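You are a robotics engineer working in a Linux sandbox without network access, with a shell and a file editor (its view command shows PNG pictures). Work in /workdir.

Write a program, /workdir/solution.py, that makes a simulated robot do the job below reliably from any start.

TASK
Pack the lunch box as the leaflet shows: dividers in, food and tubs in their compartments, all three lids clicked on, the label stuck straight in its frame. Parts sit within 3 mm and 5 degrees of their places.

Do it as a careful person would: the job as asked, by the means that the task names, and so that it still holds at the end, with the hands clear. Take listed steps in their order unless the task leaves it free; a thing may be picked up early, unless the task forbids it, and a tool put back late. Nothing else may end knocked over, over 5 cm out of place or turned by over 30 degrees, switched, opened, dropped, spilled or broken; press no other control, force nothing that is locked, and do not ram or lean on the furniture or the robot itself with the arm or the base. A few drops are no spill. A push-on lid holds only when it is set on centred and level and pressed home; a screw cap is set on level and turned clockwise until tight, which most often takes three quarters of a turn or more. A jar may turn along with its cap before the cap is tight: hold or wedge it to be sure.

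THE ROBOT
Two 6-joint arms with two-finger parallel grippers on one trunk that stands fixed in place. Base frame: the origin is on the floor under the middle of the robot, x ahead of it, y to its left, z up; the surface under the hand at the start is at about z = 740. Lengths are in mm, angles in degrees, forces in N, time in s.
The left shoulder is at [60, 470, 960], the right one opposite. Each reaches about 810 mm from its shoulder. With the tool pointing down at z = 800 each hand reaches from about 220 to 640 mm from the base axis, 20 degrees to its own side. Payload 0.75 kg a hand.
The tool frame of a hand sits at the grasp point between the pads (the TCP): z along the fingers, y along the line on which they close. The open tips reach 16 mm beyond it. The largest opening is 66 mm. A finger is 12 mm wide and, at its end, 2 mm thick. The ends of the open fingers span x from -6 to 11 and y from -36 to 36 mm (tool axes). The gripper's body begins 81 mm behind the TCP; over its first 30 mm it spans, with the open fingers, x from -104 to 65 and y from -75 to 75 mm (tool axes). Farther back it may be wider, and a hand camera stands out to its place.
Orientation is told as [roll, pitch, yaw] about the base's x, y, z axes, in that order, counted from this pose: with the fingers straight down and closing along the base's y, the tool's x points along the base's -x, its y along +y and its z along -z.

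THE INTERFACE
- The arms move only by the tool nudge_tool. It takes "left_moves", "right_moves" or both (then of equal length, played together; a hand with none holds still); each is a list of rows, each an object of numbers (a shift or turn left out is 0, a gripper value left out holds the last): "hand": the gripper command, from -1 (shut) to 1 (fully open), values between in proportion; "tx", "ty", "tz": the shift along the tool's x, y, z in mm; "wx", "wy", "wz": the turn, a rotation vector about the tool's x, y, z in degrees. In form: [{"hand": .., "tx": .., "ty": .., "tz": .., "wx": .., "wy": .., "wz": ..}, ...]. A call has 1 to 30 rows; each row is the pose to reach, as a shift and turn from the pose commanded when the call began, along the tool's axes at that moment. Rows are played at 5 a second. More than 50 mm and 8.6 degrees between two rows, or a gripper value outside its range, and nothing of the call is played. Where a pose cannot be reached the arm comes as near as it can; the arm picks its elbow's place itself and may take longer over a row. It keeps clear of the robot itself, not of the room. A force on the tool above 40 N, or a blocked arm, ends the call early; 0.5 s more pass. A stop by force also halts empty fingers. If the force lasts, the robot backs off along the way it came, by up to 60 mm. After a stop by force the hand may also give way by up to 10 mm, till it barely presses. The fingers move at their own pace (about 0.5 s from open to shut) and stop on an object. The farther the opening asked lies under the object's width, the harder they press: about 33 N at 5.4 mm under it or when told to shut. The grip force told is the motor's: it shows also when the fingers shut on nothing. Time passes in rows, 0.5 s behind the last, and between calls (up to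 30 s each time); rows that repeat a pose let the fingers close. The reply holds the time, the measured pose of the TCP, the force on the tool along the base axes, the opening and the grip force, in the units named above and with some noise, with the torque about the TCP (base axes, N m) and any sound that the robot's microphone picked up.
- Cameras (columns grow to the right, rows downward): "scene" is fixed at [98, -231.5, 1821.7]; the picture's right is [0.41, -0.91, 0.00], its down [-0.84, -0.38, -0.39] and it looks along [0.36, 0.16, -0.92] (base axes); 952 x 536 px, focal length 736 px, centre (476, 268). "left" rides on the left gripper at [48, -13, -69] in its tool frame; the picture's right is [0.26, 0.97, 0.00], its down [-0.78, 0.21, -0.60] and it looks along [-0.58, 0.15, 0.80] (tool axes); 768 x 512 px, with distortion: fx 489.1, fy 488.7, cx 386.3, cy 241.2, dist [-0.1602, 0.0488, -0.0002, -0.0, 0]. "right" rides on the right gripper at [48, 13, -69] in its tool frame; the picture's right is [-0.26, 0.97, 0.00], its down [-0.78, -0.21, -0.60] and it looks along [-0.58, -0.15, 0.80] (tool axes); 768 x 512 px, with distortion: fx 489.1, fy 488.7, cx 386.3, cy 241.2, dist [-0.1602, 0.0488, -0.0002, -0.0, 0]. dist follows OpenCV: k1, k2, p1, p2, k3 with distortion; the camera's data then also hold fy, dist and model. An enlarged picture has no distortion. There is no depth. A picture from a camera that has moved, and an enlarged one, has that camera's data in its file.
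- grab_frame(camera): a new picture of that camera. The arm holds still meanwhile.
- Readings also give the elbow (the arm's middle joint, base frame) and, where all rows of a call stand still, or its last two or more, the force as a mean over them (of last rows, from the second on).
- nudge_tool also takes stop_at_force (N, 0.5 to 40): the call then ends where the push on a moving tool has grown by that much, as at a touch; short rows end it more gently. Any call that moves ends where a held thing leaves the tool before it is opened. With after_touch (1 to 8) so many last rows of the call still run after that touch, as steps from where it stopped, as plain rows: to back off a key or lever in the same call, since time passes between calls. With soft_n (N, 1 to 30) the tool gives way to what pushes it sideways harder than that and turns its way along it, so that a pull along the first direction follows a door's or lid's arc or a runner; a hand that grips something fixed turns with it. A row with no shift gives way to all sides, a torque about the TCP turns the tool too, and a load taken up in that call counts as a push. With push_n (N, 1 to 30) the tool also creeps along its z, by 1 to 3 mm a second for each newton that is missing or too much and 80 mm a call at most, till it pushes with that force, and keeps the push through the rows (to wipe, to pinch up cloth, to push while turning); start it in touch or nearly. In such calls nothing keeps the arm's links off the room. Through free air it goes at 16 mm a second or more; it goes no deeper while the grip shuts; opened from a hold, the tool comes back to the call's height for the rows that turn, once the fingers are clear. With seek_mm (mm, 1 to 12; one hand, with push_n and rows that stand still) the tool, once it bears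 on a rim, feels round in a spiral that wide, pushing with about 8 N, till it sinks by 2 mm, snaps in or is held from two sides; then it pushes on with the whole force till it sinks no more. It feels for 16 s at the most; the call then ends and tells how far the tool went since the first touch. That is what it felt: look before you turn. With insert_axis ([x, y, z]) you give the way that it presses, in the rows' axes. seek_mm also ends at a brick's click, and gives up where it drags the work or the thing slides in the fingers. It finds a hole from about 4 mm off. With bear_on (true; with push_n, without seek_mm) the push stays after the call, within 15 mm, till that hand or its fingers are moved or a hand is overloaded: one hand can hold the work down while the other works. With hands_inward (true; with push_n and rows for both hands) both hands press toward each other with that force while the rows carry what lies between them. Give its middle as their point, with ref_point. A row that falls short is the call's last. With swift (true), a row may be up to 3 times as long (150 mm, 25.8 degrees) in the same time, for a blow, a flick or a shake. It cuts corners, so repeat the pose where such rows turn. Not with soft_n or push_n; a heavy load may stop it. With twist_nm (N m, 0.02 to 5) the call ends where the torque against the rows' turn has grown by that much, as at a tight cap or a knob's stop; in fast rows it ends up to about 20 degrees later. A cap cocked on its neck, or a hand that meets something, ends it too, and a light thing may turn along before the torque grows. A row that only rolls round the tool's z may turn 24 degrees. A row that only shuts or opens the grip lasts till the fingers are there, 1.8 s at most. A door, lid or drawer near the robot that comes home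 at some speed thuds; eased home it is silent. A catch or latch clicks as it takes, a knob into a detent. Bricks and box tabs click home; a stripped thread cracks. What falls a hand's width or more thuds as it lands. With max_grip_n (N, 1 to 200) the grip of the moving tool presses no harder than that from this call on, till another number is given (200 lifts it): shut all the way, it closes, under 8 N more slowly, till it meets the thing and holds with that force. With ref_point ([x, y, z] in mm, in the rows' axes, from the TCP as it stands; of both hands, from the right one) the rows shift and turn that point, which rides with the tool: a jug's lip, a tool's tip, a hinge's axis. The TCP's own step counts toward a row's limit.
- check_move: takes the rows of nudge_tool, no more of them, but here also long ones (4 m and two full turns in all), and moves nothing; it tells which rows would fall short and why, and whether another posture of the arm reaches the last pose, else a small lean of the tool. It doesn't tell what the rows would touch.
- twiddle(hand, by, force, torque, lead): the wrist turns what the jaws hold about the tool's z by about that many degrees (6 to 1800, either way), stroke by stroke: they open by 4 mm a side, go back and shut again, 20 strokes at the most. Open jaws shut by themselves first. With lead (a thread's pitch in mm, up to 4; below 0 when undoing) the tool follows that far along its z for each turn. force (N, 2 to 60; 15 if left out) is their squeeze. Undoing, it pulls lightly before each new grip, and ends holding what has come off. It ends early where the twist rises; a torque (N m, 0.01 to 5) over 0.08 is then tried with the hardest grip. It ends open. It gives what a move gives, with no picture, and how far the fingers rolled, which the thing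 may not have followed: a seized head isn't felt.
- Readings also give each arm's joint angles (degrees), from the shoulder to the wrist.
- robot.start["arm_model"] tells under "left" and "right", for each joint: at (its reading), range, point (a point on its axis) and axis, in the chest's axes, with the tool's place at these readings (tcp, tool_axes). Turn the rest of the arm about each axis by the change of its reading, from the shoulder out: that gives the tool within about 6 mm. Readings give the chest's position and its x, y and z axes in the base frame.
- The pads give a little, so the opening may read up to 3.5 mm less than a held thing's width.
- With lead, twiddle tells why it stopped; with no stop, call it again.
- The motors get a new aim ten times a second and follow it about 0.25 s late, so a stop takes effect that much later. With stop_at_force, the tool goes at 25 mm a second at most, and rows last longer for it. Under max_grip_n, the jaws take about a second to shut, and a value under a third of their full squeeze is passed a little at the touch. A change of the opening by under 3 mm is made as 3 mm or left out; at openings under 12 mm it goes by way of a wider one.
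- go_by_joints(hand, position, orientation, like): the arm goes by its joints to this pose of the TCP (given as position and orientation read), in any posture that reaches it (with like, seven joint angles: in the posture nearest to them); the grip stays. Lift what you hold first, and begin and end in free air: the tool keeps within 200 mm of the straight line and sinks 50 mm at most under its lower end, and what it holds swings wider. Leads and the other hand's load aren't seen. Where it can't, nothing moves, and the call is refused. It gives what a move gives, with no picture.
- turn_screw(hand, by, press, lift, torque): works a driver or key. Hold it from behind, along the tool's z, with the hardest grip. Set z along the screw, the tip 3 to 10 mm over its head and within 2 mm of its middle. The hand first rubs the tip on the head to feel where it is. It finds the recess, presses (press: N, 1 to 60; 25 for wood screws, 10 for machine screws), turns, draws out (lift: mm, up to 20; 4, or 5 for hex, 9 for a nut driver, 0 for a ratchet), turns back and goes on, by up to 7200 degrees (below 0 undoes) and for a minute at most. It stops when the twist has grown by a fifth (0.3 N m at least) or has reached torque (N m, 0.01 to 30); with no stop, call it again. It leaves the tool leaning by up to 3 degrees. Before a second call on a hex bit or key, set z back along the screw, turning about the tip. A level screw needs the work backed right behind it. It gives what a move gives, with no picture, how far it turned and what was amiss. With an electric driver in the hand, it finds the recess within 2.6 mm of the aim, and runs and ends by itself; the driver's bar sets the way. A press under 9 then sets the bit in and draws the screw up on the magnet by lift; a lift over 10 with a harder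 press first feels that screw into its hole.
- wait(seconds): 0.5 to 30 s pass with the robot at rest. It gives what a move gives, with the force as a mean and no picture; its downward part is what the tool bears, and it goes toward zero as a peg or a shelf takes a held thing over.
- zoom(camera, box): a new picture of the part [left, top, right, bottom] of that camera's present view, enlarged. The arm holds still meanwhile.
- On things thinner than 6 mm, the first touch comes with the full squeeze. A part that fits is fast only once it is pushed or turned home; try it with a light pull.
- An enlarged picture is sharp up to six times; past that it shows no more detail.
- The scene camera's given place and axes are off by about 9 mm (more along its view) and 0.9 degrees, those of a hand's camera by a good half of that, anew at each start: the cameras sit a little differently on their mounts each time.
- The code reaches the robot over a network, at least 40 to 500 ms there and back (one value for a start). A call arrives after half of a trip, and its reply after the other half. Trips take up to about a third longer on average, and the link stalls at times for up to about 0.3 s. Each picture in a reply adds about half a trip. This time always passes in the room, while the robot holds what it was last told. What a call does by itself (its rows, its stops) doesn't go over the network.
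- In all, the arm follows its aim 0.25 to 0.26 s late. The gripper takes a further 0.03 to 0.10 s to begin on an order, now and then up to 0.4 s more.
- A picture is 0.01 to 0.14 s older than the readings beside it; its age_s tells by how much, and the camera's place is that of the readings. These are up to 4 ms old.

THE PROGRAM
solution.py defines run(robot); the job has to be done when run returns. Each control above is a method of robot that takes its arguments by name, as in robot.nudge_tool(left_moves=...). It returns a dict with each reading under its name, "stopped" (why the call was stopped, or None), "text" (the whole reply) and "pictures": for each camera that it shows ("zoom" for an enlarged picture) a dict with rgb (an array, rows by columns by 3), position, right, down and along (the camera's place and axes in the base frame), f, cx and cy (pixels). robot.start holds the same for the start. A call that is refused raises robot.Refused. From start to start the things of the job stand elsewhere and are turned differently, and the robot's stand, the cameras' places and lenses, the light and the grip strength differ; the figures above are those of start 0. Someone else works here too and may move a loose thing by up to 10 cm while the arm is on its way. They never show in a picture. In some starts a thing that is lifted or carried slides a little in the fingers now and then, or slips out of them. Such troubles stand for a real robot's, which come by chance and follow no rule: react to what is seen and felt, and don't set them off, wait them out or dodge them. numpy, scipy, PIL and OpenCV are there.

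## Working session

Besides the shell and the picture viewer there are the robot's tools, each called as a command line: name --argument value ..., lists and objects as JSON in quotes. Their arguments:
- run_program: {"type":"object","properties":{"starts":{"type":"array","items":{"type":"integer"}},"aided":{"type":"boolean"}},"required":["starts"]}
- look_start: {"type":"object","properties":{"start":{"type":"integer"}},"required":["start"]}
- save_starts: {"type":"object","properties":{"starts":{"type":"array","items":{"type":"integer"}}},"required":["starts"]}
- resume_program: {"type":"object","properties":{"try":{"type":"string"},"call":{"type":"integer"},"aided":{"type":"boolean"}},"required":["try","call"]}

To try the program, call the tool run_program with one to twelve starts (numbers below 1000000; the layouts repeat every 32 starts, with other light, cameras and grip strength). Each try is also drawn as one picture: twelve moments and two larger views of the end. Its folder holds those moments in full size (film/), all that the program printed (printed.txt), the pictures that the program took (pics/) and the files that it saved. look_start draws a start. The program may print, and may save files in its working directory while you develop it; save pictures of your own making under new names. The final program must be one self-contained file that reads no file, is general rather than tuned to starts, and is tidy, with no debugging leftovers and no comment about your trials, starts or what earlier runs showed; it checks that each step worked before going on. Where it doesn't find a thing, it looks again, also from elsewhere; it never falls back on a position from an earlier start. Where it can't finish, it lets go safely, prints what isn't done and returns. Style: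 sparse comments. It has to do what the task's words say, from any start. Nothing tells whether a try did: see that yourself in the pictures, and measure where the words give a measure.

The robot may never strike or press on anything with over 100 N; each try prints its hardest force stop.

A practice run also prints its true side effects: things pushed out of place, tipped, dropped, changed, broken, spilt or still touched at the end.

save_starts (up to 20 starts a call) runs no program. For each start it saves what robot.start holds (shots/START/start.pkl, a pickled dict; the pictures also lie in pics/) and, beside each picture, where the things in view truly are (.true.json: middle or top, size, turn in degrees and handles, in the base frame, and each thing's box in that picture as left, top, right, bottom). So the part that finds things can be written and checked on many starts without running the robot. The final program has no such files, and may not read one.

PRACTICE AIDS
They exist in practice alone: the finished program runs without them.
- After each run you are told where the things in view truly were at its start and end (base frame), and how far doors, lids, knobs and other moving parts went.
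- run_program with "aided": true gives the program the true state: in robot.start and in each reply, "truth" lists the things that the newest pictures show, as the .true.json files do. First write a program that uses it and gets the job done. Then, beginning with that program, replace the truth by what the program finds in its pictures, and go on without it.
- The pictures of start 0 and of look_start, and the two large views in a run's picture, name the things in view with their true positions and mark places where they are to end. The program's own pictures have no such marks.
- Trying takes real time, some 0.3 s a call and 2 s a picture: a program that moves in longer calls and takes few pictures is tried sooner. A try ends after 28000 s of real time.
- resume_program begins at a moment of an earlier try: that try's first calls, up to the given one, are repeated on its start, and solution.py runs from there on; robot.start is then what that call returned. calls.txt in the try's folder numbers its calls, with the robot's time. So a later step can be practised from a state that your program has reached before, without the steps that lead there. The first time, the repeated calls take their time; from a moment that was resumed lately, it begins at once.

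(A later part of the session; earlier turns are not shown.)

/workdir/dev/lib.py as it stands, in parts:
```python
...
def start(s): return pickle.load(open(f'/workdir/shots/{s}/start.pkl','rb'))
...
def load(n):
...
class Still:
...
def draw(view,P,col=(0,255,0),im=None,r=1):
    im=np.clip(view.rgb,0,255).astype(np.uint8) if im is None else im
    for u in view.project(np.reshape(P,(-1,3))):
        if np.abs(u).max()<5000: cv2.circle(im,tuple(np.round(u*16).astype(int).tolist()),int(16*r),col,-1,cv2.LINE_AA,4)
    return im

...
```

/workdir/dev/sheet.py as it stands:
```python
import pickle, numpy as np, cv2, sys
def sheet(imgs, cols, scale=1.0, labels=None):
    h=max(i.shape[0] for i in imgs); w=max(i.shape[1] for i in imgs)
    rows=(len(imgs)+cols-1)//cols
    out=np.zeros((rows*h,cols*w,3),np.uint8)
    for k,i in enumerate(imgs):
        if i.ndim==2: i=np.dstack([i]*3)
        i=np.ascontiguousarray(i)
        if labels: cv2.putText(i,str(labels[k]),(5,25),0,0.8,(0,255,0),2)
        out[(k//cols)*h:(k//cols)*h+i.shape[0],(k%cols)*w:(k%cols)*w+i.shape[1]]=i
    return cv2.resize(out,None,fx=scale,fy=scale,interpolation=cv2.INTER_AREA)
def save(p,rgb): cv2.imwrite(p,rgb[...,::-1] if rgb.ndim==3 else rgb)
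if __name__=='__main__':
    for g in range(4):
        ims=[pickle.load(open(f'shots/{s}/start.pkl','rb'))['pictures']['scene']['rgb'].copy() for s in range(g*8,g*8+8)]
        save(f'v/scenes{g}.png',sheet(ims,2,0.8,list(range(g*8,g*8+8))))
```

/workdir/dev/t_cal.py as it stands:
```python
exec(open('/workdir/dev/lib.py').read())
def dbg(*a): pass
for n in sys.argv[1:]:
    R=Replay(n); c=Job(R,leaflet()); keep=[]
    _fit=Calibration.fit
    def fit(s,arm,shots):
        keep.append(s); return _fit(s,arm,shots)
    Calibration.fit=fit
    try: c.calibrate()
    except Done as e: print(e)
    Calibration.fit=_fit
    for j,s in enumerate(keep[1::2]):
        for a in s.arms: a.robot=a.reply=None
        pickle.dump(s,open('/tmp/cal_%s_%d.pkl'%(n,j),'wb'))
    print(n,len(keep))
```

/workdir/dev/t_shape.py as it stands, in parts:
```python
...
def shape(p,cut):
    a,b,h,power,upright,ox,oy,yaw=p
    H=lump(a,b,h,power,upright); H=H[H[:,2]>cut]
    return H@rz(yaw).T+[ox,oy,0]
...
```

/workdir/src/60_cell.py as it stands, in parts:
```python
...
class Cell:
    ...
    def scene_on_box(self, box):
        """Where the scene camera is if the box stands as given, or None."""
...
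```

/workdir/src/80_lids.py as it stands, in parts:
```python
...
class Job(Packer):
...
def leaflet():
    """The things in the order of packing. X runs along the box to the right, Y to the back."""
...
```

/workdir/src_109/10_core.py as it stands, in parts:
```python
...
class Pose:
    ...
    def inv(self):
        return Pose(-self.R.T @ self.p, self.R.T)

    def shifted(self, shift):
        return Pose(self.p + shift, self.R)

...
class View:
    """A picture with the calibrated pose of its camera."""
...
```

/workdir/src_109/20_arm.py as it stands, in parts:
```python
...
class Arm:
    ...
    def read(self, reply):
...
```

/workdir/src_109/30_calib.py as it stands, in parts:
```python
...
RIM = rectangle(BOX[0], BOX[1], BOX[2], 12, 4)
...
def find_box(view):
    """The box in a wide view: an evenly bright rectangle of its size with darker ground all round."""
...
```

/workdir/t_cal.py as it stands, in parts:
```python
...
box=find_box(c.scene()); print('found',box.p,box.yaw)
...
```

```bash
cd /workdir && cat > /tmp/s111.txt <<'E'
472 360 -108 -89 360 -108 361 -149 359 -67 402 -25 -89 403 -109 -89 334 -27 295 -28 422 -208 385 -188 422 -169 317 -110 316 -191 360 -109 -89
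473 365 -154 -88 365 -154 366 -195 363 -113 405 -70 -87 409 -152 -87 339 -73 297 -75 430 -252 394 -234 429 -212 321 -154 325 -236 365 -155 -88
474 399 -236 -106 399 -236 388 -275 411 -197 463 -170 -106 441 -248 -106 399 -151 359 -140 429 -349 439 -313 402 -319 359 -223 334 -302 399 -235 -105
475 380 -218 -88 380 -218 381 -258 379 -178 421 -136 -88 423 -218 -88 353 -137 314 -139 406 -298 443 -316 442 -278 336 -220 340 -300 380 -219 -88
476 435 -185 -95 435 -185 432 -226 439 -145 485 -106 -94 479 -188 -94 417 -102 378 -100 491 -250 453 -268 488 -291 391 -182 385 -262 435 -186 -95
477 352 -129 -90 352 -129 352 -169 352 -88 396 -47 -90 396 -127 90 328 -48 287 -47 414 -190 413 -228 376 -210 308 -128 308 -210 352 -130 -90
478 339 -180 -79 339 -181 346 -220 331 -140 367 -94 -80 381 -173 -80 299 -106 260 -113 378 -254 409 -228 418 -267 297 -188 311 -269 339 -180 -79
480 419 -155 -94 419 -155 416 -195 422 -114 468 -78 -93 460 -158 -94 400 -73 360 -69 437 -238 472 -259 474 -221 376 -151 369 -234 418 -156 -93
481 330 -166 -103 331 -166 321 -205 340 -126 391 -96 -103 372 -176 -104 327 -81 287 -74 376 -241 334 -249 367 -276 288 -156 269 -234 331 -167 -103
482 348 -175 -85 348 -175 352 -215 344 -135 385 -90 -85 390 -172 -86 316 -96 278 -100 379 -253 417 -269 415 -230 304 -180 311 -260 348 -175 -85
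483 376 -132 -98 375 -132 369 -172 382 -92 430 -58 -99 418 -138 -98 363 -49 325 -44 426 -201 387 -216 421 -239 332 -127 320 -206 376 -132 -98
E
python3 dev/score2.py /tmp/s111.txt; ls runs/111_start479/pics | grep png | sort -n | tr '\n' ' '; cat src/30_calib.py
```

```text
472 worst as rounded 2.3 sauce; best box pose 2.0 [] angle 0.0
473 worst as rounded 1.7 roll; best box pose 1.5 [] angle 1.0
474 worst as rounded 2.4 bite; best box pose 2.2 [('bite', [1.4, -1.6]), ('bite', [-2.0, 0.5])] angle 1.0
475 worst as rounded 2.3 bite; best box pose 1.7 [] angle 0.0
476 worst as rounded 2.1 croq; best box pose 1.9 [] angle 1.0
477 worst as rounded 2.1 rib; best box pose 1.8 [] angle 0.0
478 worst as rounded 2.2 bite; best box pose 2.0 [] angle 1.0
480 worst as rounded 2.4 rib; best box pose 2.0 [('rib', [0.0, -2.0])] angle 1.0
481 worst as rounded 3.1 bite; best box pose 2.8 [('bite', [-0.9, -2.7])] angle 1.0
482 worst as rounded 1.6 roll; best box pose 1.5 [] angle 1.0
483 worst as rounded 3.0 bite; best box pose 1.9 [] angle 1.0
000_left.png 000_right.png 000_scene.png 004_scene.png 006_zoom.png 016_right.png 019_right.png 023_right.png 027_right.png 031_right.png 035_right.png 039_right.png 051_left.png 054_left.png 058_left.png 062_left.png 065_left.png 069_left.png 072_left.png 075_zoom.png 077_scene.png 078_zoom.png 087_right.png 090_right.png 094_right.png 097_right.png 101_right.png 104_right.png 108_right.png 118_left.png 121_left.png 125_left.png 128_left.png 131_left.png 135_left.png 138_left.png 141_zoom.png 143_scene.png 145_zoom.png 153_right.png 156_right.png 160_right.png 163_right.png 166_right.png 169_right.png 173_right.png 183_left.png 186_left.png 190_left.png 193_left.png 196_left.png 199_left.png 203_left.png 206_zoom.png 209_scene.png 210_zoom.png 212_scene.png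 213_zoom.png 

# ---------------------------------------------------------------- calibration

BOX = np.array([123.0, 88.5, 50.0])
# The middle and half size of the part of the table that the box stands on.
BOX_AREA = np.array([355.0, -150.0, TABLE]), np.array([170.0, 230.0])
RIM = rectangle(BOX[0], BOX[1], BOX[2], 12, 4)
RIM_LINE = frame_marks(BOX[0] - 0.3, BOX[1] - 0.3, BOX[2], 12, 4)


def finger_outline():
    """The edges of the open fingers' last 30 mm that the hand's camera sees against the room, in tool axes."""
    parts, y = [], OPENING / 2
    for s in (-1, 1):
        parts.append(segment([-2.15, s * (y + 0.27), 14], [-11.27, s * (y + 2.71), -12], [-1, 0, 0], 2))
        parts.append(segment([0, s * (y + 0.08), 16], [5, s * (y + 0.08), 16.42], [0, 0, 1], 1))
        parts.append(segment([8.88, s * (y + 2.39), 14], [14.18, s * (y + 13.9), -12], [0.3, s, 0], 2))
    return joined(parts)


def signed_distance(mask):
    mask = mask.astype(np.uint8)
    return cv2.distanceTransform(1 - mask, cv2.DIST_L2, 5) - cv2.distanceTransform(mask, cv2.DIST_L2, 5)


def dark_mask(view):
    level = cv2.blur(view.rgb.max(2), (3, 3))
    return cv2.dilate((level < 0.27 * np.percentile(level, 80)).astype(np.uint8), np.ones((5, 5))) > 0


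def best_shifts(view, outline, reach, turn, advances):
    """The four poses of the camera that best lay an outline on the picture's edges, by trying all."""
    smooth = cv2.GaussianBlur(view.grey, (0, 0), 3.5)
    clear = cv2.erode((~view.hidden).astype(np.uint8), np.ones((11, 11)), borderValue=0)
    clear[[0, -1]] = clear[:, [0, -1]] = 0
    grad = [cv2.Sobel(smooth, cv2.CV_32F, 1 - k, k) * clear for k in (0, 1)]
    cap = np.percentile(np.hypot(*grad), 98.5)
    shifts = np.array(list(itertools.product(np.arange(-reach, reach + 1, 4), repeat=2)))
    found = []
    for roll, ahead in itertools.product(np.arange(-turn, turn + 0.1, 1.5), advances):
        pose = view.pose * Pose([0, 0, ahead], rz(roll))
        uv = view.project(outline[0], pose)
        normal = view.edges(view.grey, outline, 1, 0, pose)[2]
        col, row = np.moveaxis(np.clip(np.round(uv + shifts[:, None]), 0, view.size - 1).astype(int), -1, 0)
        score = np.clip(-grad[0][row, col] * normal[:, 0] - grad[1][row, col] * normal[:, 1], -cap / 2, cap).sum(1)
        du, dv = np.degrees(shifts[score.argmax()] / view.f)
        found.append((score.max(), pose * Pose(R=rot([dv, -du, 0]))))
    return [pose for _, pose in sorted(found, key=lambda entry: -entry[0])[:4]]


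def fit_camera(view, image, outline, least, reaches, sigma):
    """The camera's pose from known edges: pose, information, points on an edge, points in sight."""
    start = view.pose
    x, info, hits, in_sight = fit_edges(
        [(view, image, least, lambda y: placed(start * start.nudged(y).inv(), outline))], sigma, reaches)
    return start.nudged(x), info, hits, in_sight


def rim_outline(box, eye):
    """The rim's outer edge, less the sides that are seen from outside and so have no clear edge."""
    rim = placed(box, RIM)
    return rim[:, ((eye - rim[0]) * rim[1]).sum(1) < 0]


def rim_lines(eye):
    """Both edges of the rim's bright line, less the inner one on sides seen from outside; in the box's axes."""
    sight, inner = eye - RIM_LINE[0], np.arange(RIM_LINE.shape[1]) >= RIM_LINE.shape[1] // 2
    return RIM_LINE[:, ~(inner & ((sight * RIM_LINE[1]).sum(1) < -0.4 * sight[:, 2]))]


def looks_down(eye, point):
    """Whether a camera looks down steeply enough to measure by."""
    return unit(eye - point)[2] > 0.89


def rim_ridges(view, box):
    """Brings out the rim's line; seen from the side, the step from the rim to its ground counts for more."""
    return view.ridges(5, box.p, 0.15 if looks_down(view.pose.p, box.p) else 0.3)


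def softened(info, shift, turn):
    """A square root of a pose's information, given that the pose itself is only known so well."""
    floor = np.diag(np.repeat([shift, turn], 3) ** 2)
    return np.linalg.cholesky(np.linalg.inv(np.linalg.inv(info + 1e-6 * np.eye(6)) + floor)).T


def table_tint(view, box):
    """The camera's colour cast, from the grey table round the box."""
    points = box(joined(rectangle(BOX[0] + d, BOX[1] + d, 0, 0, 4) for d in (20, 35, 50, 70))[0])
    uv = view.project(points[view.shows(points)])
    colours = np.column_stack([view.sample(view.rgb[..., k], uv) for k in range(3)])
    colours = colours[(colours.max(1) > 0.45 * np.percentile(colours.max(1), 75)) & (colours.min(1) < 245)]
    tints = colours / colours.mean(1, keepdims=True)
    tint = np.median(tints, 0)
    for _ in range(4):
        distance = np.abs(tints - tint).max(1)
        tint = np.median(tints[distance <= np.percentile(distance, 50)], 0)
    return tint * view.white / np.mean(tint * view.white)


def sight_rim(view, box, reach=0, turn=0.0):
    """Where the camera is if the box stands as given: pose and information, or None."""
    outline, start, best = rim_outline(box, view.pose.p), view.pose, (0, None)
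    for guess in best_shifts(view, outline, reach, turn, (-1.5 * turn, 0, 1.5 * turn)) if reach else [start]:
        view.pose = guess
        view.pose = fit_camera(view, view.grey, outline, 3, (12, 6), [6, 6, 6, 1.2, 1.2, 1.2])[0]
        pose, info, hits, in_sight = fit_camera(view, view.grey, outline, 3, (4, 2), [15, 15, 15, 3, 3, 3])
        if hits > max(35, 0.75 * in_sight, best[0]):
            best = (hits, (pose, info))
    view.pose = start
    return best[1]


class Calibration:
    """The arms' errors and the box's pose, from pictures of the box's rim and of the fingers."""
    # For each arm: joint offsets, shift and tilt of its base, shift and turn of its camera.
    ARM_SIGMA = [1.5, 0.4, 0.4, 3, 2, 3] + [1.5, 2, 1.2, 0.3, 0.5] + [6, 6, 6, 0.7, 0.7, 0.7]

    def __init__(self, arms, box):
        self.arms, self.box = arms, box
        self.first_box = box
        self.x = np.zeros(37)
        self.sightings, self.mounts, self.tints = {}, {}, {}

    @staticmethod
    def parts(arm, x):
        base = Pose(arm.shoulder + x[6:9], rot([*x[9:11], 0])) * Pose(-arm.shoulder)
        return x[:6], base, arm.told_mount.nudged(x[11:])

    def apply(self, x):
        for arm, part in zip(self.arms, (x[:17], x[17:34])):
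            arm.calibrated, arm.base, arm.mount = self.parts(arm, part)
            arm.offset = arm.calibrated
        self.box = self.first_box.nudged(np.r_[x[34:36], 0, 0, 0, x[36]])

    def errors(self, x):
        self.apply(x)
        errors = []
        for (arm, _), (q, seen, axes, weight) in self.sightings.items():
            error = seen.to(self.box.inv() * arm.forward(q) * arm.mount)
            errors.append(weight @ np.r_[axes @ error[:3], axes @ error[3:]])
        return np.array(errors + [weight @ seen.to(arm.mount) for arm, (seen, weight) in self.mounts.items()])

    def update(self, arm):
        """Fits anew. While the arm's sightings disagree, the one without which they agree best is dropped."""
        def fitted(without):
            kept = [key != without for key in [*self.sightings, *self.mounts]]
            x = solve(lambda y: self.errors(y)[kept].ravel(), self.x, sigma)[0]
            return np.square(self.errors(x)[kept]).sum() + np.square(x / sigma).sum()

        sigma = np.array(2 * self.ARM_SIGMA + [20, 20, 2])
        while True:
            self.x = solve(lambda x: self.errors(x).ravel(), self.x, sigma)[0]
            errors = np.linalg.norm(self.errors(self.x), axis=1)
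            own = {key: error for key, error in zip(self.sightings, errors) if key[0] is arm}
            if len(own) < 5 or max(own.values()) < 10:
                break
            del self.sightings[min(own, key=fitted)]
        self.x = solve(lambda x: self.errors(x).ravel(), self.x, sigma, scale=3.0)[0]
        self.apply(self.x)

    def see_fingers(self, arm, pictures):
        """The fingers are what is large and stays dark in all pictures. Returns whether they are made out."""
        def gaps(y):
            return view.sample(distance, view.project(outline[0], arm.told_mount.nudged(y)), 0)

        view, outline = View(pictures[0], arm.told_mount), finger_outline()
        level = np.max([picture["rgb"].max(2) for picture in pictures], 0).astype(np.float32)
        cut, sigma = 0.55 * np.percentile(level, 80), [6, 6, 6, 0.7, 0.7, 0.7]
        _, labels, sizes, _ = cv2.connectedComponentsWithStats(np.uint8(cv2.blur(level, (3, 3)) < cut))
        distance, fits = signed_distance((labels > 0) & (sizes[labels, cv2.CC_STAT_AREA] > 5000)), []
        for shift in itertools.product((0, -12, 12), repeat=3):
            x = np.r_[shift, 0, 0, 0]
            for scale in (10.0, 3.0):
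                x = solve(lambda y: gaps(y) / scale, x, sigma, scale=1.0, rounds=8)[0]
            view.pose = arm.told_mount.nudged(x)
            fits.append(fit_camera(view, -np.minimum(level, 1.25 * cut), outline, 4, (5, 3, 2), sigma))
            if fits[-1][2] > 0.9 * outline.shape[1]:
                break
        pose, info, hits, _ = max(fits, key=lambda fit: fit[2])
        self.mounts[arm] = (pose, softened(info, 0.1, 0.07))
        return hits > 0.7 * outline.shape[1]

    def see_box(self, arm, key, q, picture, reach, turn):
        view = View(picture, arm.forward(q) * arm.mount)
        view.hidden = dark_mask(view)
        seen = sight_rim(view, self.box, reach, turn)
        self.sightings.pop((arm, key), None)
        if seen:
            self.tints[arm, key] = table_tint(View(picture, seen[0]), self.box)
            self.sightings[arm, key] = (q, self.box.inv() * seen[0], self.box.R, softened(4 * seen[1], 0.25, 0.08))

    def fit(self, arm, shots):
        """Returns how many of the pictures agree with the result."""
        if not self.see_fingers(arm, [picture for _, picture in shots]):
            return 0
        self.update(arm)
        for reach, turn in ((108, 7.5), (40, 3.0), (40, 3.0), (0, 0)):
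            for key, (q, picture) in enumerate(shots):
                self.see_box(arm, key, q, picture, reach, turn)
            self.update(arm)
        tints = sorted((tint for key, tint in self.tints.items() if key[0] is arm), key=lambda tint: tint[0] / tint[2])
        arm.white = tints[len(tints) // 3] if tints else arm.white
        errors = np.linalg.norm(self.errors(self.x), axis=1)
        return sum(key[0] is arm and error < 12 for key, error in zip(self.sightings, errors))

    def stations(self, arm, count):
        """Postures that show the box and between them tell most about the arm."""
        def camera(q, x):
            offset, base, mount = self.parts(arm, x)
            return base * arm.told(q + offset) * mount

        options, target = [], self.box.p + UP * 40
        outward = bearing(target - arm.shoulder)
        for turn, pitch, roll, distance in itertools.product((-120, -80, -40, 0, 40, 80, 120), (-35, -15, 5, 25),
                                                             (-22, 0, 22), (230, 300, 380, 450)):
            R = rz(outward + turn) @ ry(pitch) @ rx(roll) @ DOWNWARD
            sight = R @ arm.told_mount.R @ unit([0, -0.2, 1])
            tool = Pose(target - distance * sight - R @ arm.told_mount.p, R)
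            q = arm.joints(tool, None, 20, 12)
            if q is None or q[4] < 25 or tool.p[2] < TABLE + 150 or tool.p[0] > self.box.p[0] + 90:
                continue
            if sight[2] > -0.56 or norm(tool.p[:2] - arm.shoulder[:2]) < 200:
                continue
            eye = camera(q, np.zeros(17))
            J = np.column_stack([eye.to(camera(q, step)) / 0.01 for step in 0.01 * np.eye(17)])
            options.append((q, J * np.repeat([1, 4], 3)[:, None] * 230 / distance))
        info, chosen = np.diag(1 / np.square(self.ARM_SIGMA)), []
        for _ in range(min(count, len(options))):
            best = max(range(len(options)), key=lambda k: np.linalg.slogdet(info + options[k][1].T @ options[k][1])[1])
            q, J = options.pop(best)
            info += J.T @ J
            chosen.append(q)
        return sorted(chosen, key=lambda q: q[5])

    def run(self, arm, route, count=7):
        shots = []
        for q in self.stations(arm, count):
            arm.track(route(arm, arm.q, q, hand_points(OPENING)), OPENING)
            if not shots:
                arm.feel_play()
            arm.relax()
            picture = arm.picture()
            shots.append((arm.q, picture))
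        return self.fit(arm, shots) >= count - 2


def find_box(view):
    """The box in a wide view: an evenly bright rectangle of its size with darker ground all round."""
    step = 3.0
    top, seen, grid = view.flat(view.grey, (430, -100), (330, 480), TABLE + BOX[2], step)
    top = np.log(top + 5)
    ground = np.median(top[seen & (top > np.percentile(top[seen], 45))])
    rough = np.abs(top - cv2.medianBlur(top, 5))
    top = np.clip(top - ground, -0.1, 0.45)
    offsets = np.stack(np.meshgrid(*[np.arange(-76, 77) * step] * 2, 0, indexing="ij"), -1)[:, :, 0]
    best, sight = (-np.inf, None), view.pose.p - BOX_AREA[0]
    for yaw in range(-135, 45, 3):
        # Seen from the side, the box's foot lies nearer than its rim.
        beyond = np.array([(np.abs((offsets - depth * sight / sight[2]) @ rz(yaw))[..., :2] - BOX[:2]).max(-1)
                           for depth in np.linspace(0, BOX[2], 6)])
        inner, band, outer = (np.float32(m / m.sum()) for m in
                              (beyond.max(0) < -20, np.abs(beyond[0] + 4.5) < 4.5, np.abs(beyond.min(0) - 11.5) < 8.5))
        score = cv2.filter2D(top, -1, (inner + band) / 2 - outer) - 12 * cv2.filter2D(rough, -1, inner)
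        if score.max() > best[0]:
            best = (score.max(), standing(*grid.reshape(-1, 3)[score.argmax(), :2], TABLE, yaw))
    return best[1] if best[0] > 0.05 else None
```

View /workdir/runs/111_start479/film.png

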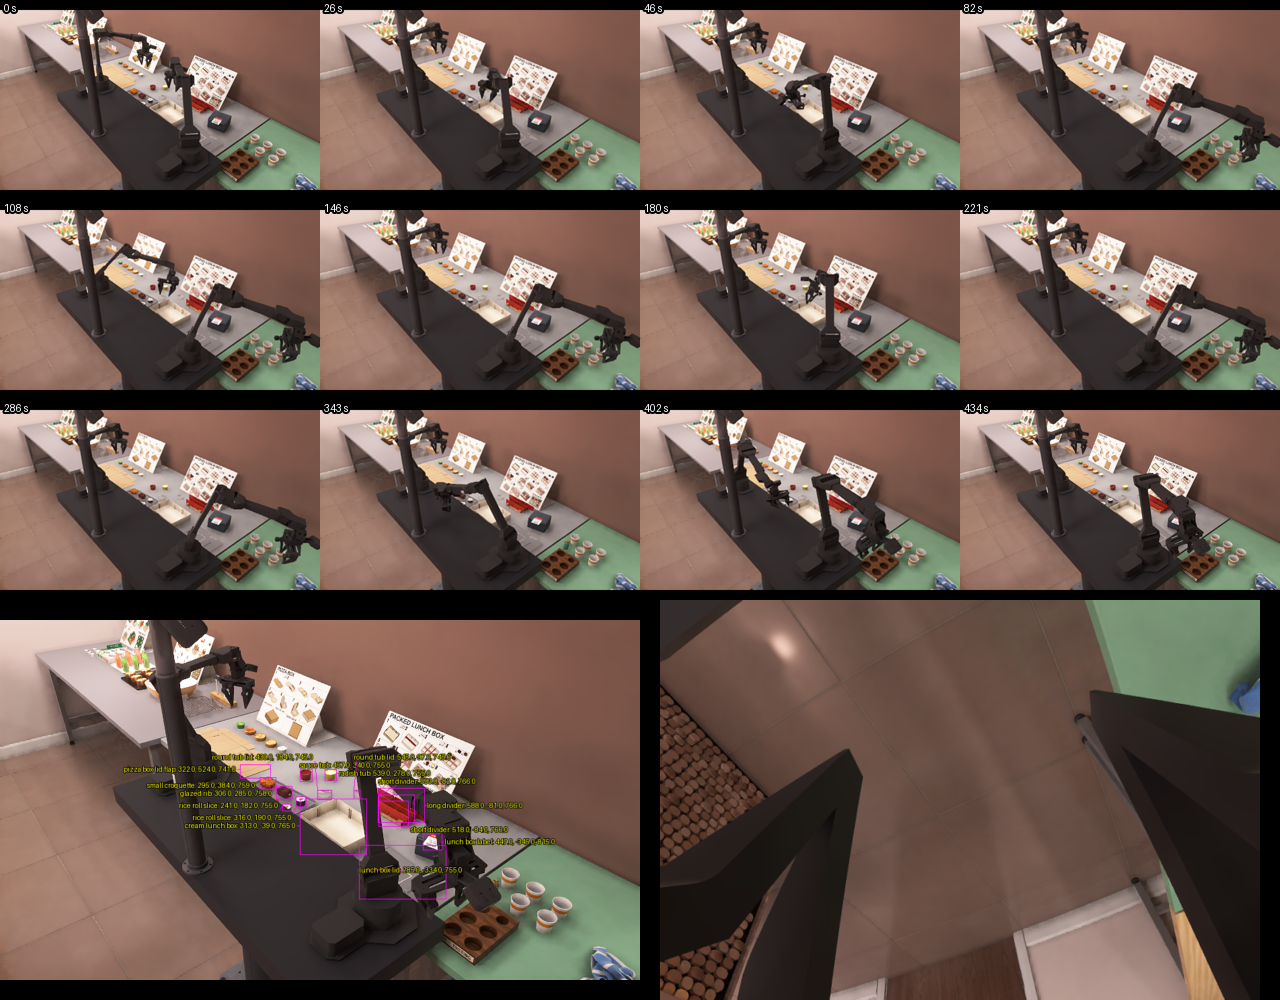

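save_starts --starts '[479]'

```text
shots/479: start.pkl, pics/000_scene.true.json, pics/000_right.true.json, pics/000_left.true.json
```

```bash
cd /workdir && cat > t_479.py <<'E'
exec(open('/workdir/dev/lib.py').read())
def P(f):
    p=json.load(open(f[:-3]+'json')); p['rgb']=cv2.imread(f)[...,::-1].copy(); return p
run,s='111_start479',479
ALL=sorted(glob.glob('/workdir/runs/%s/pics/*.png'%run)); num=lambda f:int(os.path.basename(f).split('_')[0])
F=lambda n:P([f for f in ALL if num(f)==n][0])
st=start(s); c=Job(Still(st),leaflet())
if __name__=='__main__':
  print(c.scene_pose.p,c.scene_pose.R[:,2]); ims=[]
  for w,z,z2 in ((4,6,75),(77,78,141),(143,145,206)):
    c.wide=View(F(w),c.scene_pose); box=find_box(c.wide); print('box',box.p,box.yaw)
    c.scene=lambda *a:View(F(z),c.scene_pose,c.scene_white)
    before=c.scene_on_box(box)
    v=View(F(z),before or c.scene_pose); ims.append(draw(v,box(RIM[0])))
    if not before: continue
    offset=(c.scene_pose.p-before.p)*[1,1,0]; box,before=box.shifted(offset),before.shifted(offset); c.scene_pose=before; print(' shifted',box.p)
    c.scene=lambda *a:View(F(z2),c.scene_pose,c.scene_white)
    after=c.scene_on_box(box); rim=box(RIM[0])
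    if after: print(' diff',np.abs((before.inv()(rim) - after.inv()(rim))).max(0))
    v=View(F(z2),after or c.scene_pose); ims.append(draw(v,box(RIM[0])))
  ims=[cv2.resize(i,(750,int(750*i.shape[0]/i.shape[1])))[:520] for i in ims]; ims=[np.pad(i,((0,520-len(i)),(0,0),(0,0))) for i in ims]
  while len(ims)%2: ims.append(ims[0]*0)
  cv2.imwrite('v/b.png',np.vstack([np.hstack(ims[k:k+2]) for k in range(0,len(ims),2)])[...,::-1])
E
python3 t_479.py; cat t_cal.py; python3 t_cal.py 111_start479 479 4 75 2>&1 | tail -12
```

```text
[ -644.2 -1101.3  1766.7] [ 0.55  0.66 -0.52]
box [343. -25. 740.] -90.0
   scene [38.18  6.73  9.46 -0.89  0.22  1.22] 279 279
 shifted [304.82 -31.73 740.  ]
   scene [ 67.11 -14.78 -27.27   1.21   1.14   1.2 ] 248 279
 diff [ 7.85  2.5  46.46]
box [307. -31. 740.] -90.0
   scene [ 66.81 -13.21 -25.52   1.15   1.11   1.14] 246 279
 shifted [240.19 -17.79 740.  ]
   scene [ 7.52 -2.38 -4.55  0.17  0.09  0.17] 248 279
 diff [0.93 0.3  5.53]
box [241. -13. 740.] -90.0
   scene [ 9.13  2.6  -5.15  0.18  0.1   0.18] 247 279
 shifted [231.87 -15.6  740.  ]
   scene [ 0.59 -0.59 -0.3   0.02  0.    0.02] 247 279
 diff [0.08 0.03 0.16]
exec(open('/workdir/dev/lib.py').read())
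def P(f):
    p=json.load(open(f[:-3]+'json')); p['rgb']=cv2.imread(f)[...,::-1].copy(); return p
run,s=sys.argv[1],int(sys.argv[2]); lo,hi=int(sys.argv[3]),int(sys.argv[4])
files=[f for f in sorted(glob.glob('/workdir/runs/%s/pics/*.png'%run)) if lo<=int(os.path.basename(f)[:3])<=hi]
st=start(s); c=Job(Still(st),leaflet())
print([ (t['name'],t['centre'],t['yaw']) for t in truth(s) if 'cream' in t['name']])
zooms=[f for f in files if 'zoom' in f]
def scene(centre=None,half=None):
    if centre is None:
        c.wide=View(P([f for f in files if 'scene' in f][0]),c.scene_pose); return c.wide
    return View(P(zooms.pop(0)),c.scene_pose,c.scene_white)
c.scene=scene
box=find_box(c.scene()); print('found',box.p,box.yaw)
before=c.scene_on_box(box); offset=(c.scene_pose.p-before.p)*[1,1,0]; box,before=box.shifted(offset),before.shifted(offset); c.scene_pose=before
print('box',box.p,box.yaw)
cal=Calibration(c.arms,box)
_u=cal.update
def upd(a):
    _u(a); print("      ",[k[1] for k in cal.sightings if k[0] is arm],np.linalg.norm(cal.errors(cal.x),axis=1)[7*(arm is c.left):].round(1))
cal.update=upd
for arm in c.arms:
    shots=[]
    for f in files:
        if arm.side in f:
            p=P(f); shots.append((arm.told_joints(told_pose(p)*arm.told_mount.inv(),np.zeros(6))[0],p))
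    print(arm.side,'fingers',cal.see_fingers(arm,[p for _,p in shots]),arm.told_mount.to(cal.mounts[arm][0]))
    print(arm.side,'agree',cal.fit(arm,shots),[k[1] for k in cal.sightings if k[0] is arm],np.linalg.norm(cal.errors(cal.x),axis=1))
print(cal.x)
after=c.scene_on_box(box); rim=box(RIM[0]); print('moved',np.abs((before.inv()(rim)-after.inv()(rim))[:,:2]).max())
if len(sys.argv)>5:
    ims=[]
    for key,(q,p) in enumerate(shots):
        v=View(p,arm.forward(q)*arm.mount); hid=dark_mask(v)
        im=np.clip(v.rgb,0,255).astype(np.uint8); im[hid]=im[hid]//2+np.uint8([0,0,60])
        im=draw(v,rim_outline(cal.box,v.pose.p)[0],(0,255,0),im,1.5)
        if (arm,key) in cal.sightings:
            v.pose=cal.box*cal.sightings[arm,key][1]; im=draw(v,rim_outline(cal.box,v.pose.p)[0],(255,0,0),im,1.5)
        ims.append(cv2.resize(im,None,fx=0.66,fy=0.66,interpolation=cv2.INTER_AREA))
    ims+=[ims[0]*0]*2
    cv2.imwrite('v/a.png',np.vstack([np.hstack(ims[k:k+3]) for k in (0,3,6)])[...,::-1])
right agree 6 [0, 1, 2, 4, 5, 6] [1.38 0.36 1.84 1.76 1.61 1.91 1.97]
left fingers True [-1.44  3.63 10.69 -0.71  0.03 -0.49]
       [] [0.3]
       [0, 1, 2, 3, 4, 5, 6] [1.5 1.  1.1 1.4 1.9 1.6 2.  3.1]
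       [0, 1, 2, 3, 4, 5, 6] [0.7 1.2 1.1 1.4 1.7 1.3 2.  2.4]
       [0, 1, 2, 3, 4, 5, 6] [0.7 1.2 1.1 1.4 1.7 1.3 2.  2.4]
       [0, 1, 2, 3, 4, 5, 6] [0.7 1.2 1.1 1.4 1.7 1.4 2.  2.5]
left agree 7 [0, 1, 2, 3, 4, 5, 6] [1.37 0.33 1.83 1.71 1.67 1.96 1.06 0.7  1.19 1.14 1.43 1.68 1.42 1.97 2.46]
[-1.36  0.44  0.46  3.18 -0.46 -3.69  0.11 -1.66  1.03  0.07 -0.85  4.41 -1.95 -5.49 -0.29 -0.01  0.04  0.11  0.01  0.39  0.62 -1.93  3.15 -0.17  1.74  1.06  0.05 -0.22 -1.58  4.   10.57 -0.4   0.07
 -0.31 11.43 -8.17 -1.18]
   scene [ 67.11 -14.78 -27.27   1.21   1.14   1.2 ] 248 279
moved 7.851110886531046
```

View /workdir/v/b.png

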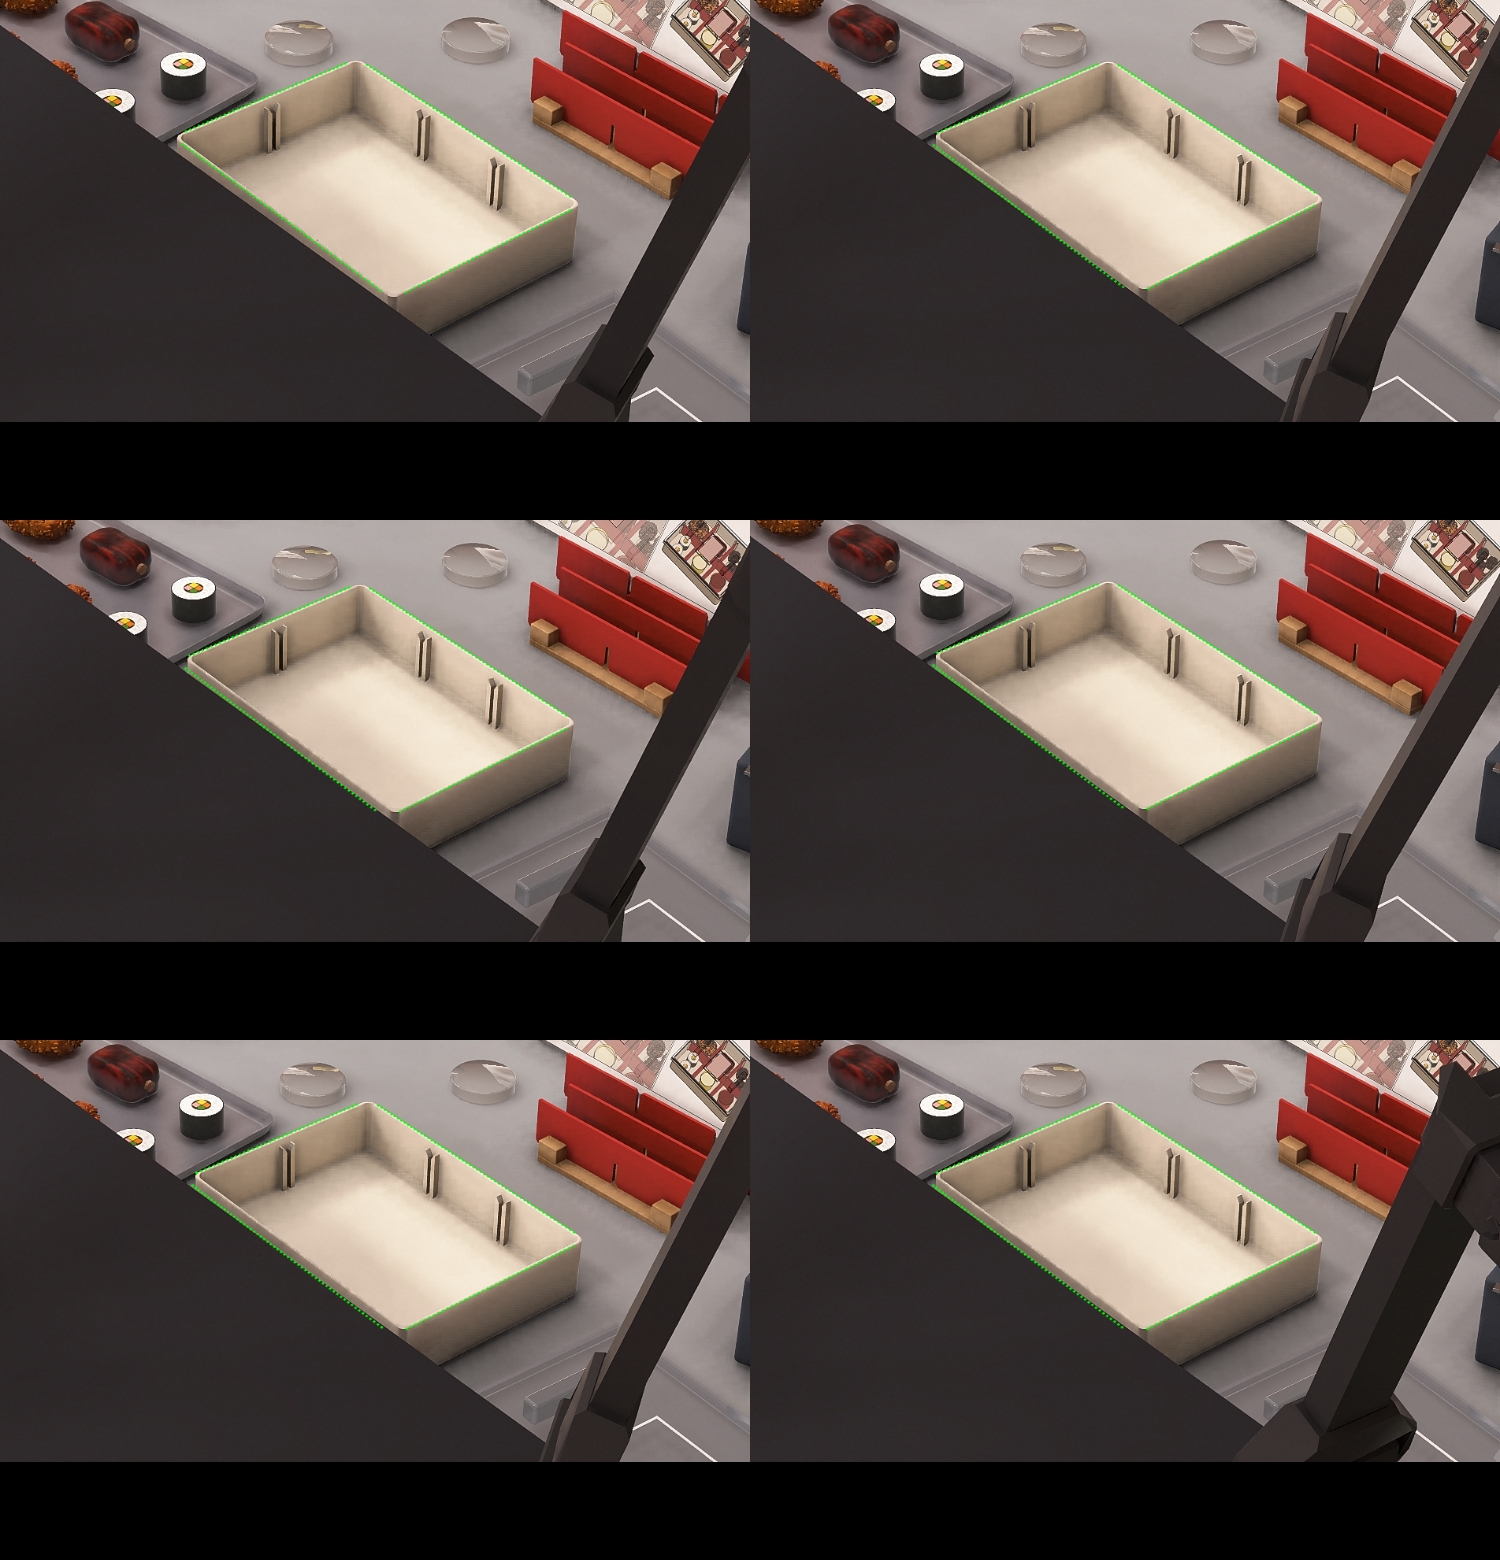

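```bash
cd /workdir && cp -r src src_110 && grep -n "^class View" -A112 src/10_core.py; grep -n "^def fit_edges" -A32 src/*.py
```

```text
149:class View:
150-    """A picture with the calibrated pose of its camera."""
151-
152-    def __init__(self, picture, pose, white=(1, 1, 1)):
153-        self.pose, self.white = pose, np.array(white, float)
154-        rgb = picture["rgb"].astype(np.float32) / np.float32(white)
155-        # A clipped channel is no darker than the others.
156-        self.rgb = rgb + np.clip((picture["rgb"] - np.float32(244)) / 8, 0, 1) * (rgb.max(2, keepdims=True) - rgb)
157-        self.f = np.array([picture["f"], picture.get("fy", picture["f"])], float)
158-        self.centre = np.array([picture["cx"], picture["cy"]], float)
159-        self.dist = np.array(picture.get("dist", np.zeros(5)), float)
160-        self.size = np.array(self.rgb.shape[1::-1])
161-        self.grey = self.rgb.mean(2)
162-        self.hidden = np.zeros(self.grey.shape, bool)
163-        self.brightness = self.table_brightness()
164-
165-    def table_brightness(self):
166-        rgb = self.rgb[::4, ::4].reshape(-1, 3)
167-        level = rgb.mean(1)
168-        plain = (np.ptp(rgb, axis=1) < 0.15 * level) & (level > 0.5 * np.percentile(level, 85))
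169-        return float(np.percentile(level[plain], 40)) if plain.sum() > 50 else float(np.percentile(level, 70))
170-
171-    def hide(self, points, margin=3):
172-        """Marks what a convex body covers."""
173-        ahead = (points - self.pose.p) @ self.pose.R[:, 2] > 5
174-        if ahead.sum() > 2:
175-            hull = cv2.convexHull(np.int32(np.clip(np.round(self.project(points[ahead])), -9000, 9000)))
176-            cv2.fillConvexPoly(self.hidden.view(np.uint8), hull, 1)
177-            cv2.polylines(self.hidden.view(np.uint8), [hull], True, 1, int(2 * margin) + 1)
178-
179-    def warp(self, r2):
180-        return 1 + r2 * (self.dist[0] + r2 * (self.dist[1] + r2 * self.dist[4]))
181-
182-    def project(self, points, pose=None):
183-        pose = pose or self.pose
184-        local = (np.asarray(points, float) - pose.p) @ pose.R
185-        xy = local[..., :2] / np.maximum(local[..., 2:], 1.0)
186-        return xy * self.warp(np.minimum((xy ** 2).sum(-1, keepdims=True), 2.0)) * self.f + self.centre
187-
188-    def sample(self, image, uv, outside=np.nan):
189-        return map_coordinates(image, [uv[..., 1], uv[..., 0]], order=1, cval=outside)
190-
191-    def shows(self, points, margin=3):
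192-        uv = self.project(points)
193-        inside = ((uv >= margin) & (uv < self.size - 1 - margin)).all(-1)
194-        col, row = np.moveaxis(np.clip(np.round(uv), 0, self.size - 1).astype(int), -1, 0)
195-        return inside & ~self.hidden[row, col]
196-
197-    def pixels_per_mm(self, point):
198-        return self.f[0] / max((point - self.pose.p) @ self.pose.R[:, 2], 20.0)
199-
200-    def ridges(self, width, point, rest=0.0):
201-        """A copy that shows bright lines, which near a point are narrower than this, and a share of the rest."""
202-        view, size = copy.copy(self), 2 * int(width * self.pixels_per_mm(point) / 2) + 1
203-        smooth = cv2.GaussianBlur(self.rgb, (0, 0), 0.8) + 10
204-        ground = cv2.morphologyEx(smooth, cv2.MORPH_OPEN, cv2.getStructuringElement(cv2.MORPH_ELLIPSE, (size, size)))
205-        view.rgb, view.brightness = np.log(smooth / ground) + rest * np.log(ground), 0.3
206-        view.grey = view.rgb.mean(2)
207-        return view
208-
209-    def flat(self, image, centre, half, z, step):
210-        """The image as seen from above on the level z; rows run along x, columns along y."""
211-        xs, ys = (c + np.arange(-h, h + step / 2, step) for c, h in zip(centre, np.broadcast_to(half, 2)))
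212-        grid = np.stack(np.broadcast_arrays(xs[:, None], ys[None], z), -1)
213-        blur = step * self.pixels_per_mm(grid[len(xs) // 2, len(ys) // 2]) / 2.5
214-        if blur > 0.6:
215-            image = cv2.GaussianBlur(image, (0, 0), blur)
216-        top = cv2.remap(image, self.project(grid).astype(np.float32), None, cv2.INTER_LINEAR,
217-                        borderMode=cv2.BORDER_REPLICATE)
218-        return top, self.shows(grid, 1), grid
219-
220-    def edges(self, image, outline, reach, least, pose=None):
221-        """Where the image falls, going outward, within reach pixels of each point of an outline."""
222-        points, outward, along = outline
223-        uv = self.project(points, pose)
224-        tangent = unit(self.project(points + 0.3 * along, pose) - uv)
225-        normal = tangent[:, ::-1] * [1, -1]
226-        normal *= np.where(((self.project(points + 0.3 * outward, pose) - uv) * normal).sum(1) < 0, -1, 1)[:, None]
227-        offsets = np.arange(-reach - 3, reach + 3.01, 0.5)
228-        line = uv[:, None] + offsets[None, :, None] * normal[:, None]
229-        profile = self.sample(image, line)
230-        unseen = np.isnan(profile) | (self.sample(self.hidden.view(np.uint8), line, 1) > 0)
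231-        fall = -2 * gaussian_filter1d(np.nan_to_num(profile), 1.5, axis=1, order=1)
232-        unseen = maximum_filter1d(unseen, 11, axis=1)
233-        fall[unseen] = 0
234-        peak = (fall > np.roll(fall, 1, 1)) & (fall >= np.roll(fall, -1, 1)) & (np.abs(offsets) <= reach)
235-        best = np.clip((fall * peak * (1 - 0.5 * (offsets / (reach + 1)) ** 2)).argmax(1), 1, len(offsets) - 2)
236-        k = np.arange(len(best))
237-        a, b, c = fall[k, best - 1], fall[k, best], fall[k, best + 1]
238-        found = peak[k, best] & (b > least) & (a > 0) & (c > 0)
239-        offset = offsets[best] + np.clip(0.25 * (a - c) / np.minimum(a - 2 * b + c, -1e-9), -0.5, 0.5)
240-        return found, uv + offset[:, None] * normal, normal, ~unseen[:, len(offsets) // 2]
241-
242-
243-def segment(start, end, outward, step):
244-    start, end = np.array(start, float), np.array(end, float)
245-    n = max(2, int(norm(end - start) / step) + 1)
246-    return np.stack([np.linspace(start, end, n), np.tile(outward, (n, 1)), np.tile(unit(end - start), (n, 1))])
247-
248-
249-def joined(parts):
250-    return np.concatenate(list(parts), 1)
251-
252-
253-def rectangle(a, b, z, corner, step):
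254-    return joined([segment([corner - a, s * b, z], [a - corner, s * b, z], [0, s, 0], step) for s in (1, -1)]
255-                  + [segment([s * a, corner - b, z], [s * a, b - corner, z], [s, 0, 0], step) for s in (1, -1)])
256-
257-
258-def frame_marks(a, b, z, corner=2, step=2):
259-    """Both edges of a bright line round a rectangle."""
260-    inner = rectangle(a - 2.4, b - 2.4, z, corner, step)
261-    inner[1] *= -1
src/10_core.py:274:def fit_edges(parts, sigma, reaches, x=None, slack=0.6):
src/10_core.py-275-    """Fits parameters so that outlines meet the edges in pictures.
src/10_core.py-276-
src/10_core.py-277-    Each part is (view, image, least step, outline as a function of the parameters). Returns the parameters,
src/10_core.py-278-    their information, how many points lie on an edge and how many are in sight.
src/10_core.py-279-    """
src/10_core.py-280-    x = np.zeros(len(sigma)) if x is None else x
src/10_core.py-281-    info, hits, in_sight = np.zeros((len(x), len(x))), 0, 0
src/10_core.py-282-    for reach in reaches:
src/10_core.py-283-        marks = [view.edges(image, outline(x), reach, least) for view, image, least, outline in parts]
src/10_core.py-284-        scale = max(slack, reach / 5)
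src/10_core.py-285-
src/10_core.py-286-        def residual(y):
src/10_core.py-287-            return np.concatenate([((part[0].project(part[3](y)[0][ok]) - uv[ok]) * normal[ok]).sum(1)
src/10_core.py-288-                                   for part, (ok, uv, normal, _) in zip(parts, marks)]) / scale
src/10_core.py-289-
src/10_core.py-290-        in_sight = sum(int(mark[3].sum()) for mark in marks)
src/10_core.py-291-        if sum(mark[0].sum() for mark in marks) < 4:
src/10_core.py-292-            return x, 0 * info, 0, in_sight
src/10_core.py-293-        x, info = solve(residual, x, sigma, scale=1.0, rounds=2)
src/10_core.py-294-        hits = int((np.abs(residual(x)) < 2).sum())
src/10_core.py-295-    return x, info, hits, in_sight
```

```bash
cd /workdir && cat > t_plat.py <<'E'
exec(open('/workdir/dev/lib.py').read())
out=[]
for d in glob.glob('shots/*/pics/000_scene.json')+glob.glob('runs/1[01]*/pics/000_scene.json')+glob.glob('runs/09[45]*/pics/000_scene.json'):
    p=np.array(json.load(open(d))['position']); out.append((176+(176-p[0])*72/(p[2]-862),d.split('/')[1],p))
out.sort(key=lambda e:-e[0]); print(len(out))
for e in out[:16]: print('%.0f'%e[0],e[1],e[2])
E
python3 t_plat.py
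```

```text
242
241 479 [ -644.2 -1101.3  1766.7]
241 111_start479 [ -644.2 -1101.3  1766.7]
205 296 [-387.6 -963.5 2241. ]
205 115 [ -25.5  760.7 1365.6]
197 200 [-161.3 -700.  2004.4]
196 460 [   8.1 -917.5 1468.2]
196 109_start460 [   8.1 -917.5 1468.2]
195 095_start440 [-157.5  -46.2 2109. ]
195 239 [-160.8 -221.2 2123.4]
195 13 [-159.8 -142.9 2125.5]
195 203 [  40.2 -982.8 1383.1]
194 126 [-143.8 -251.2 2125.8]
194 258 [-137.7 -416.9 2112.6]
193 17 [-120.5  -13.3 2082.7]
193 16 [-112.3 -206.2 2089.6]
193 267 [-118.7 -124.6 2137.8]
```

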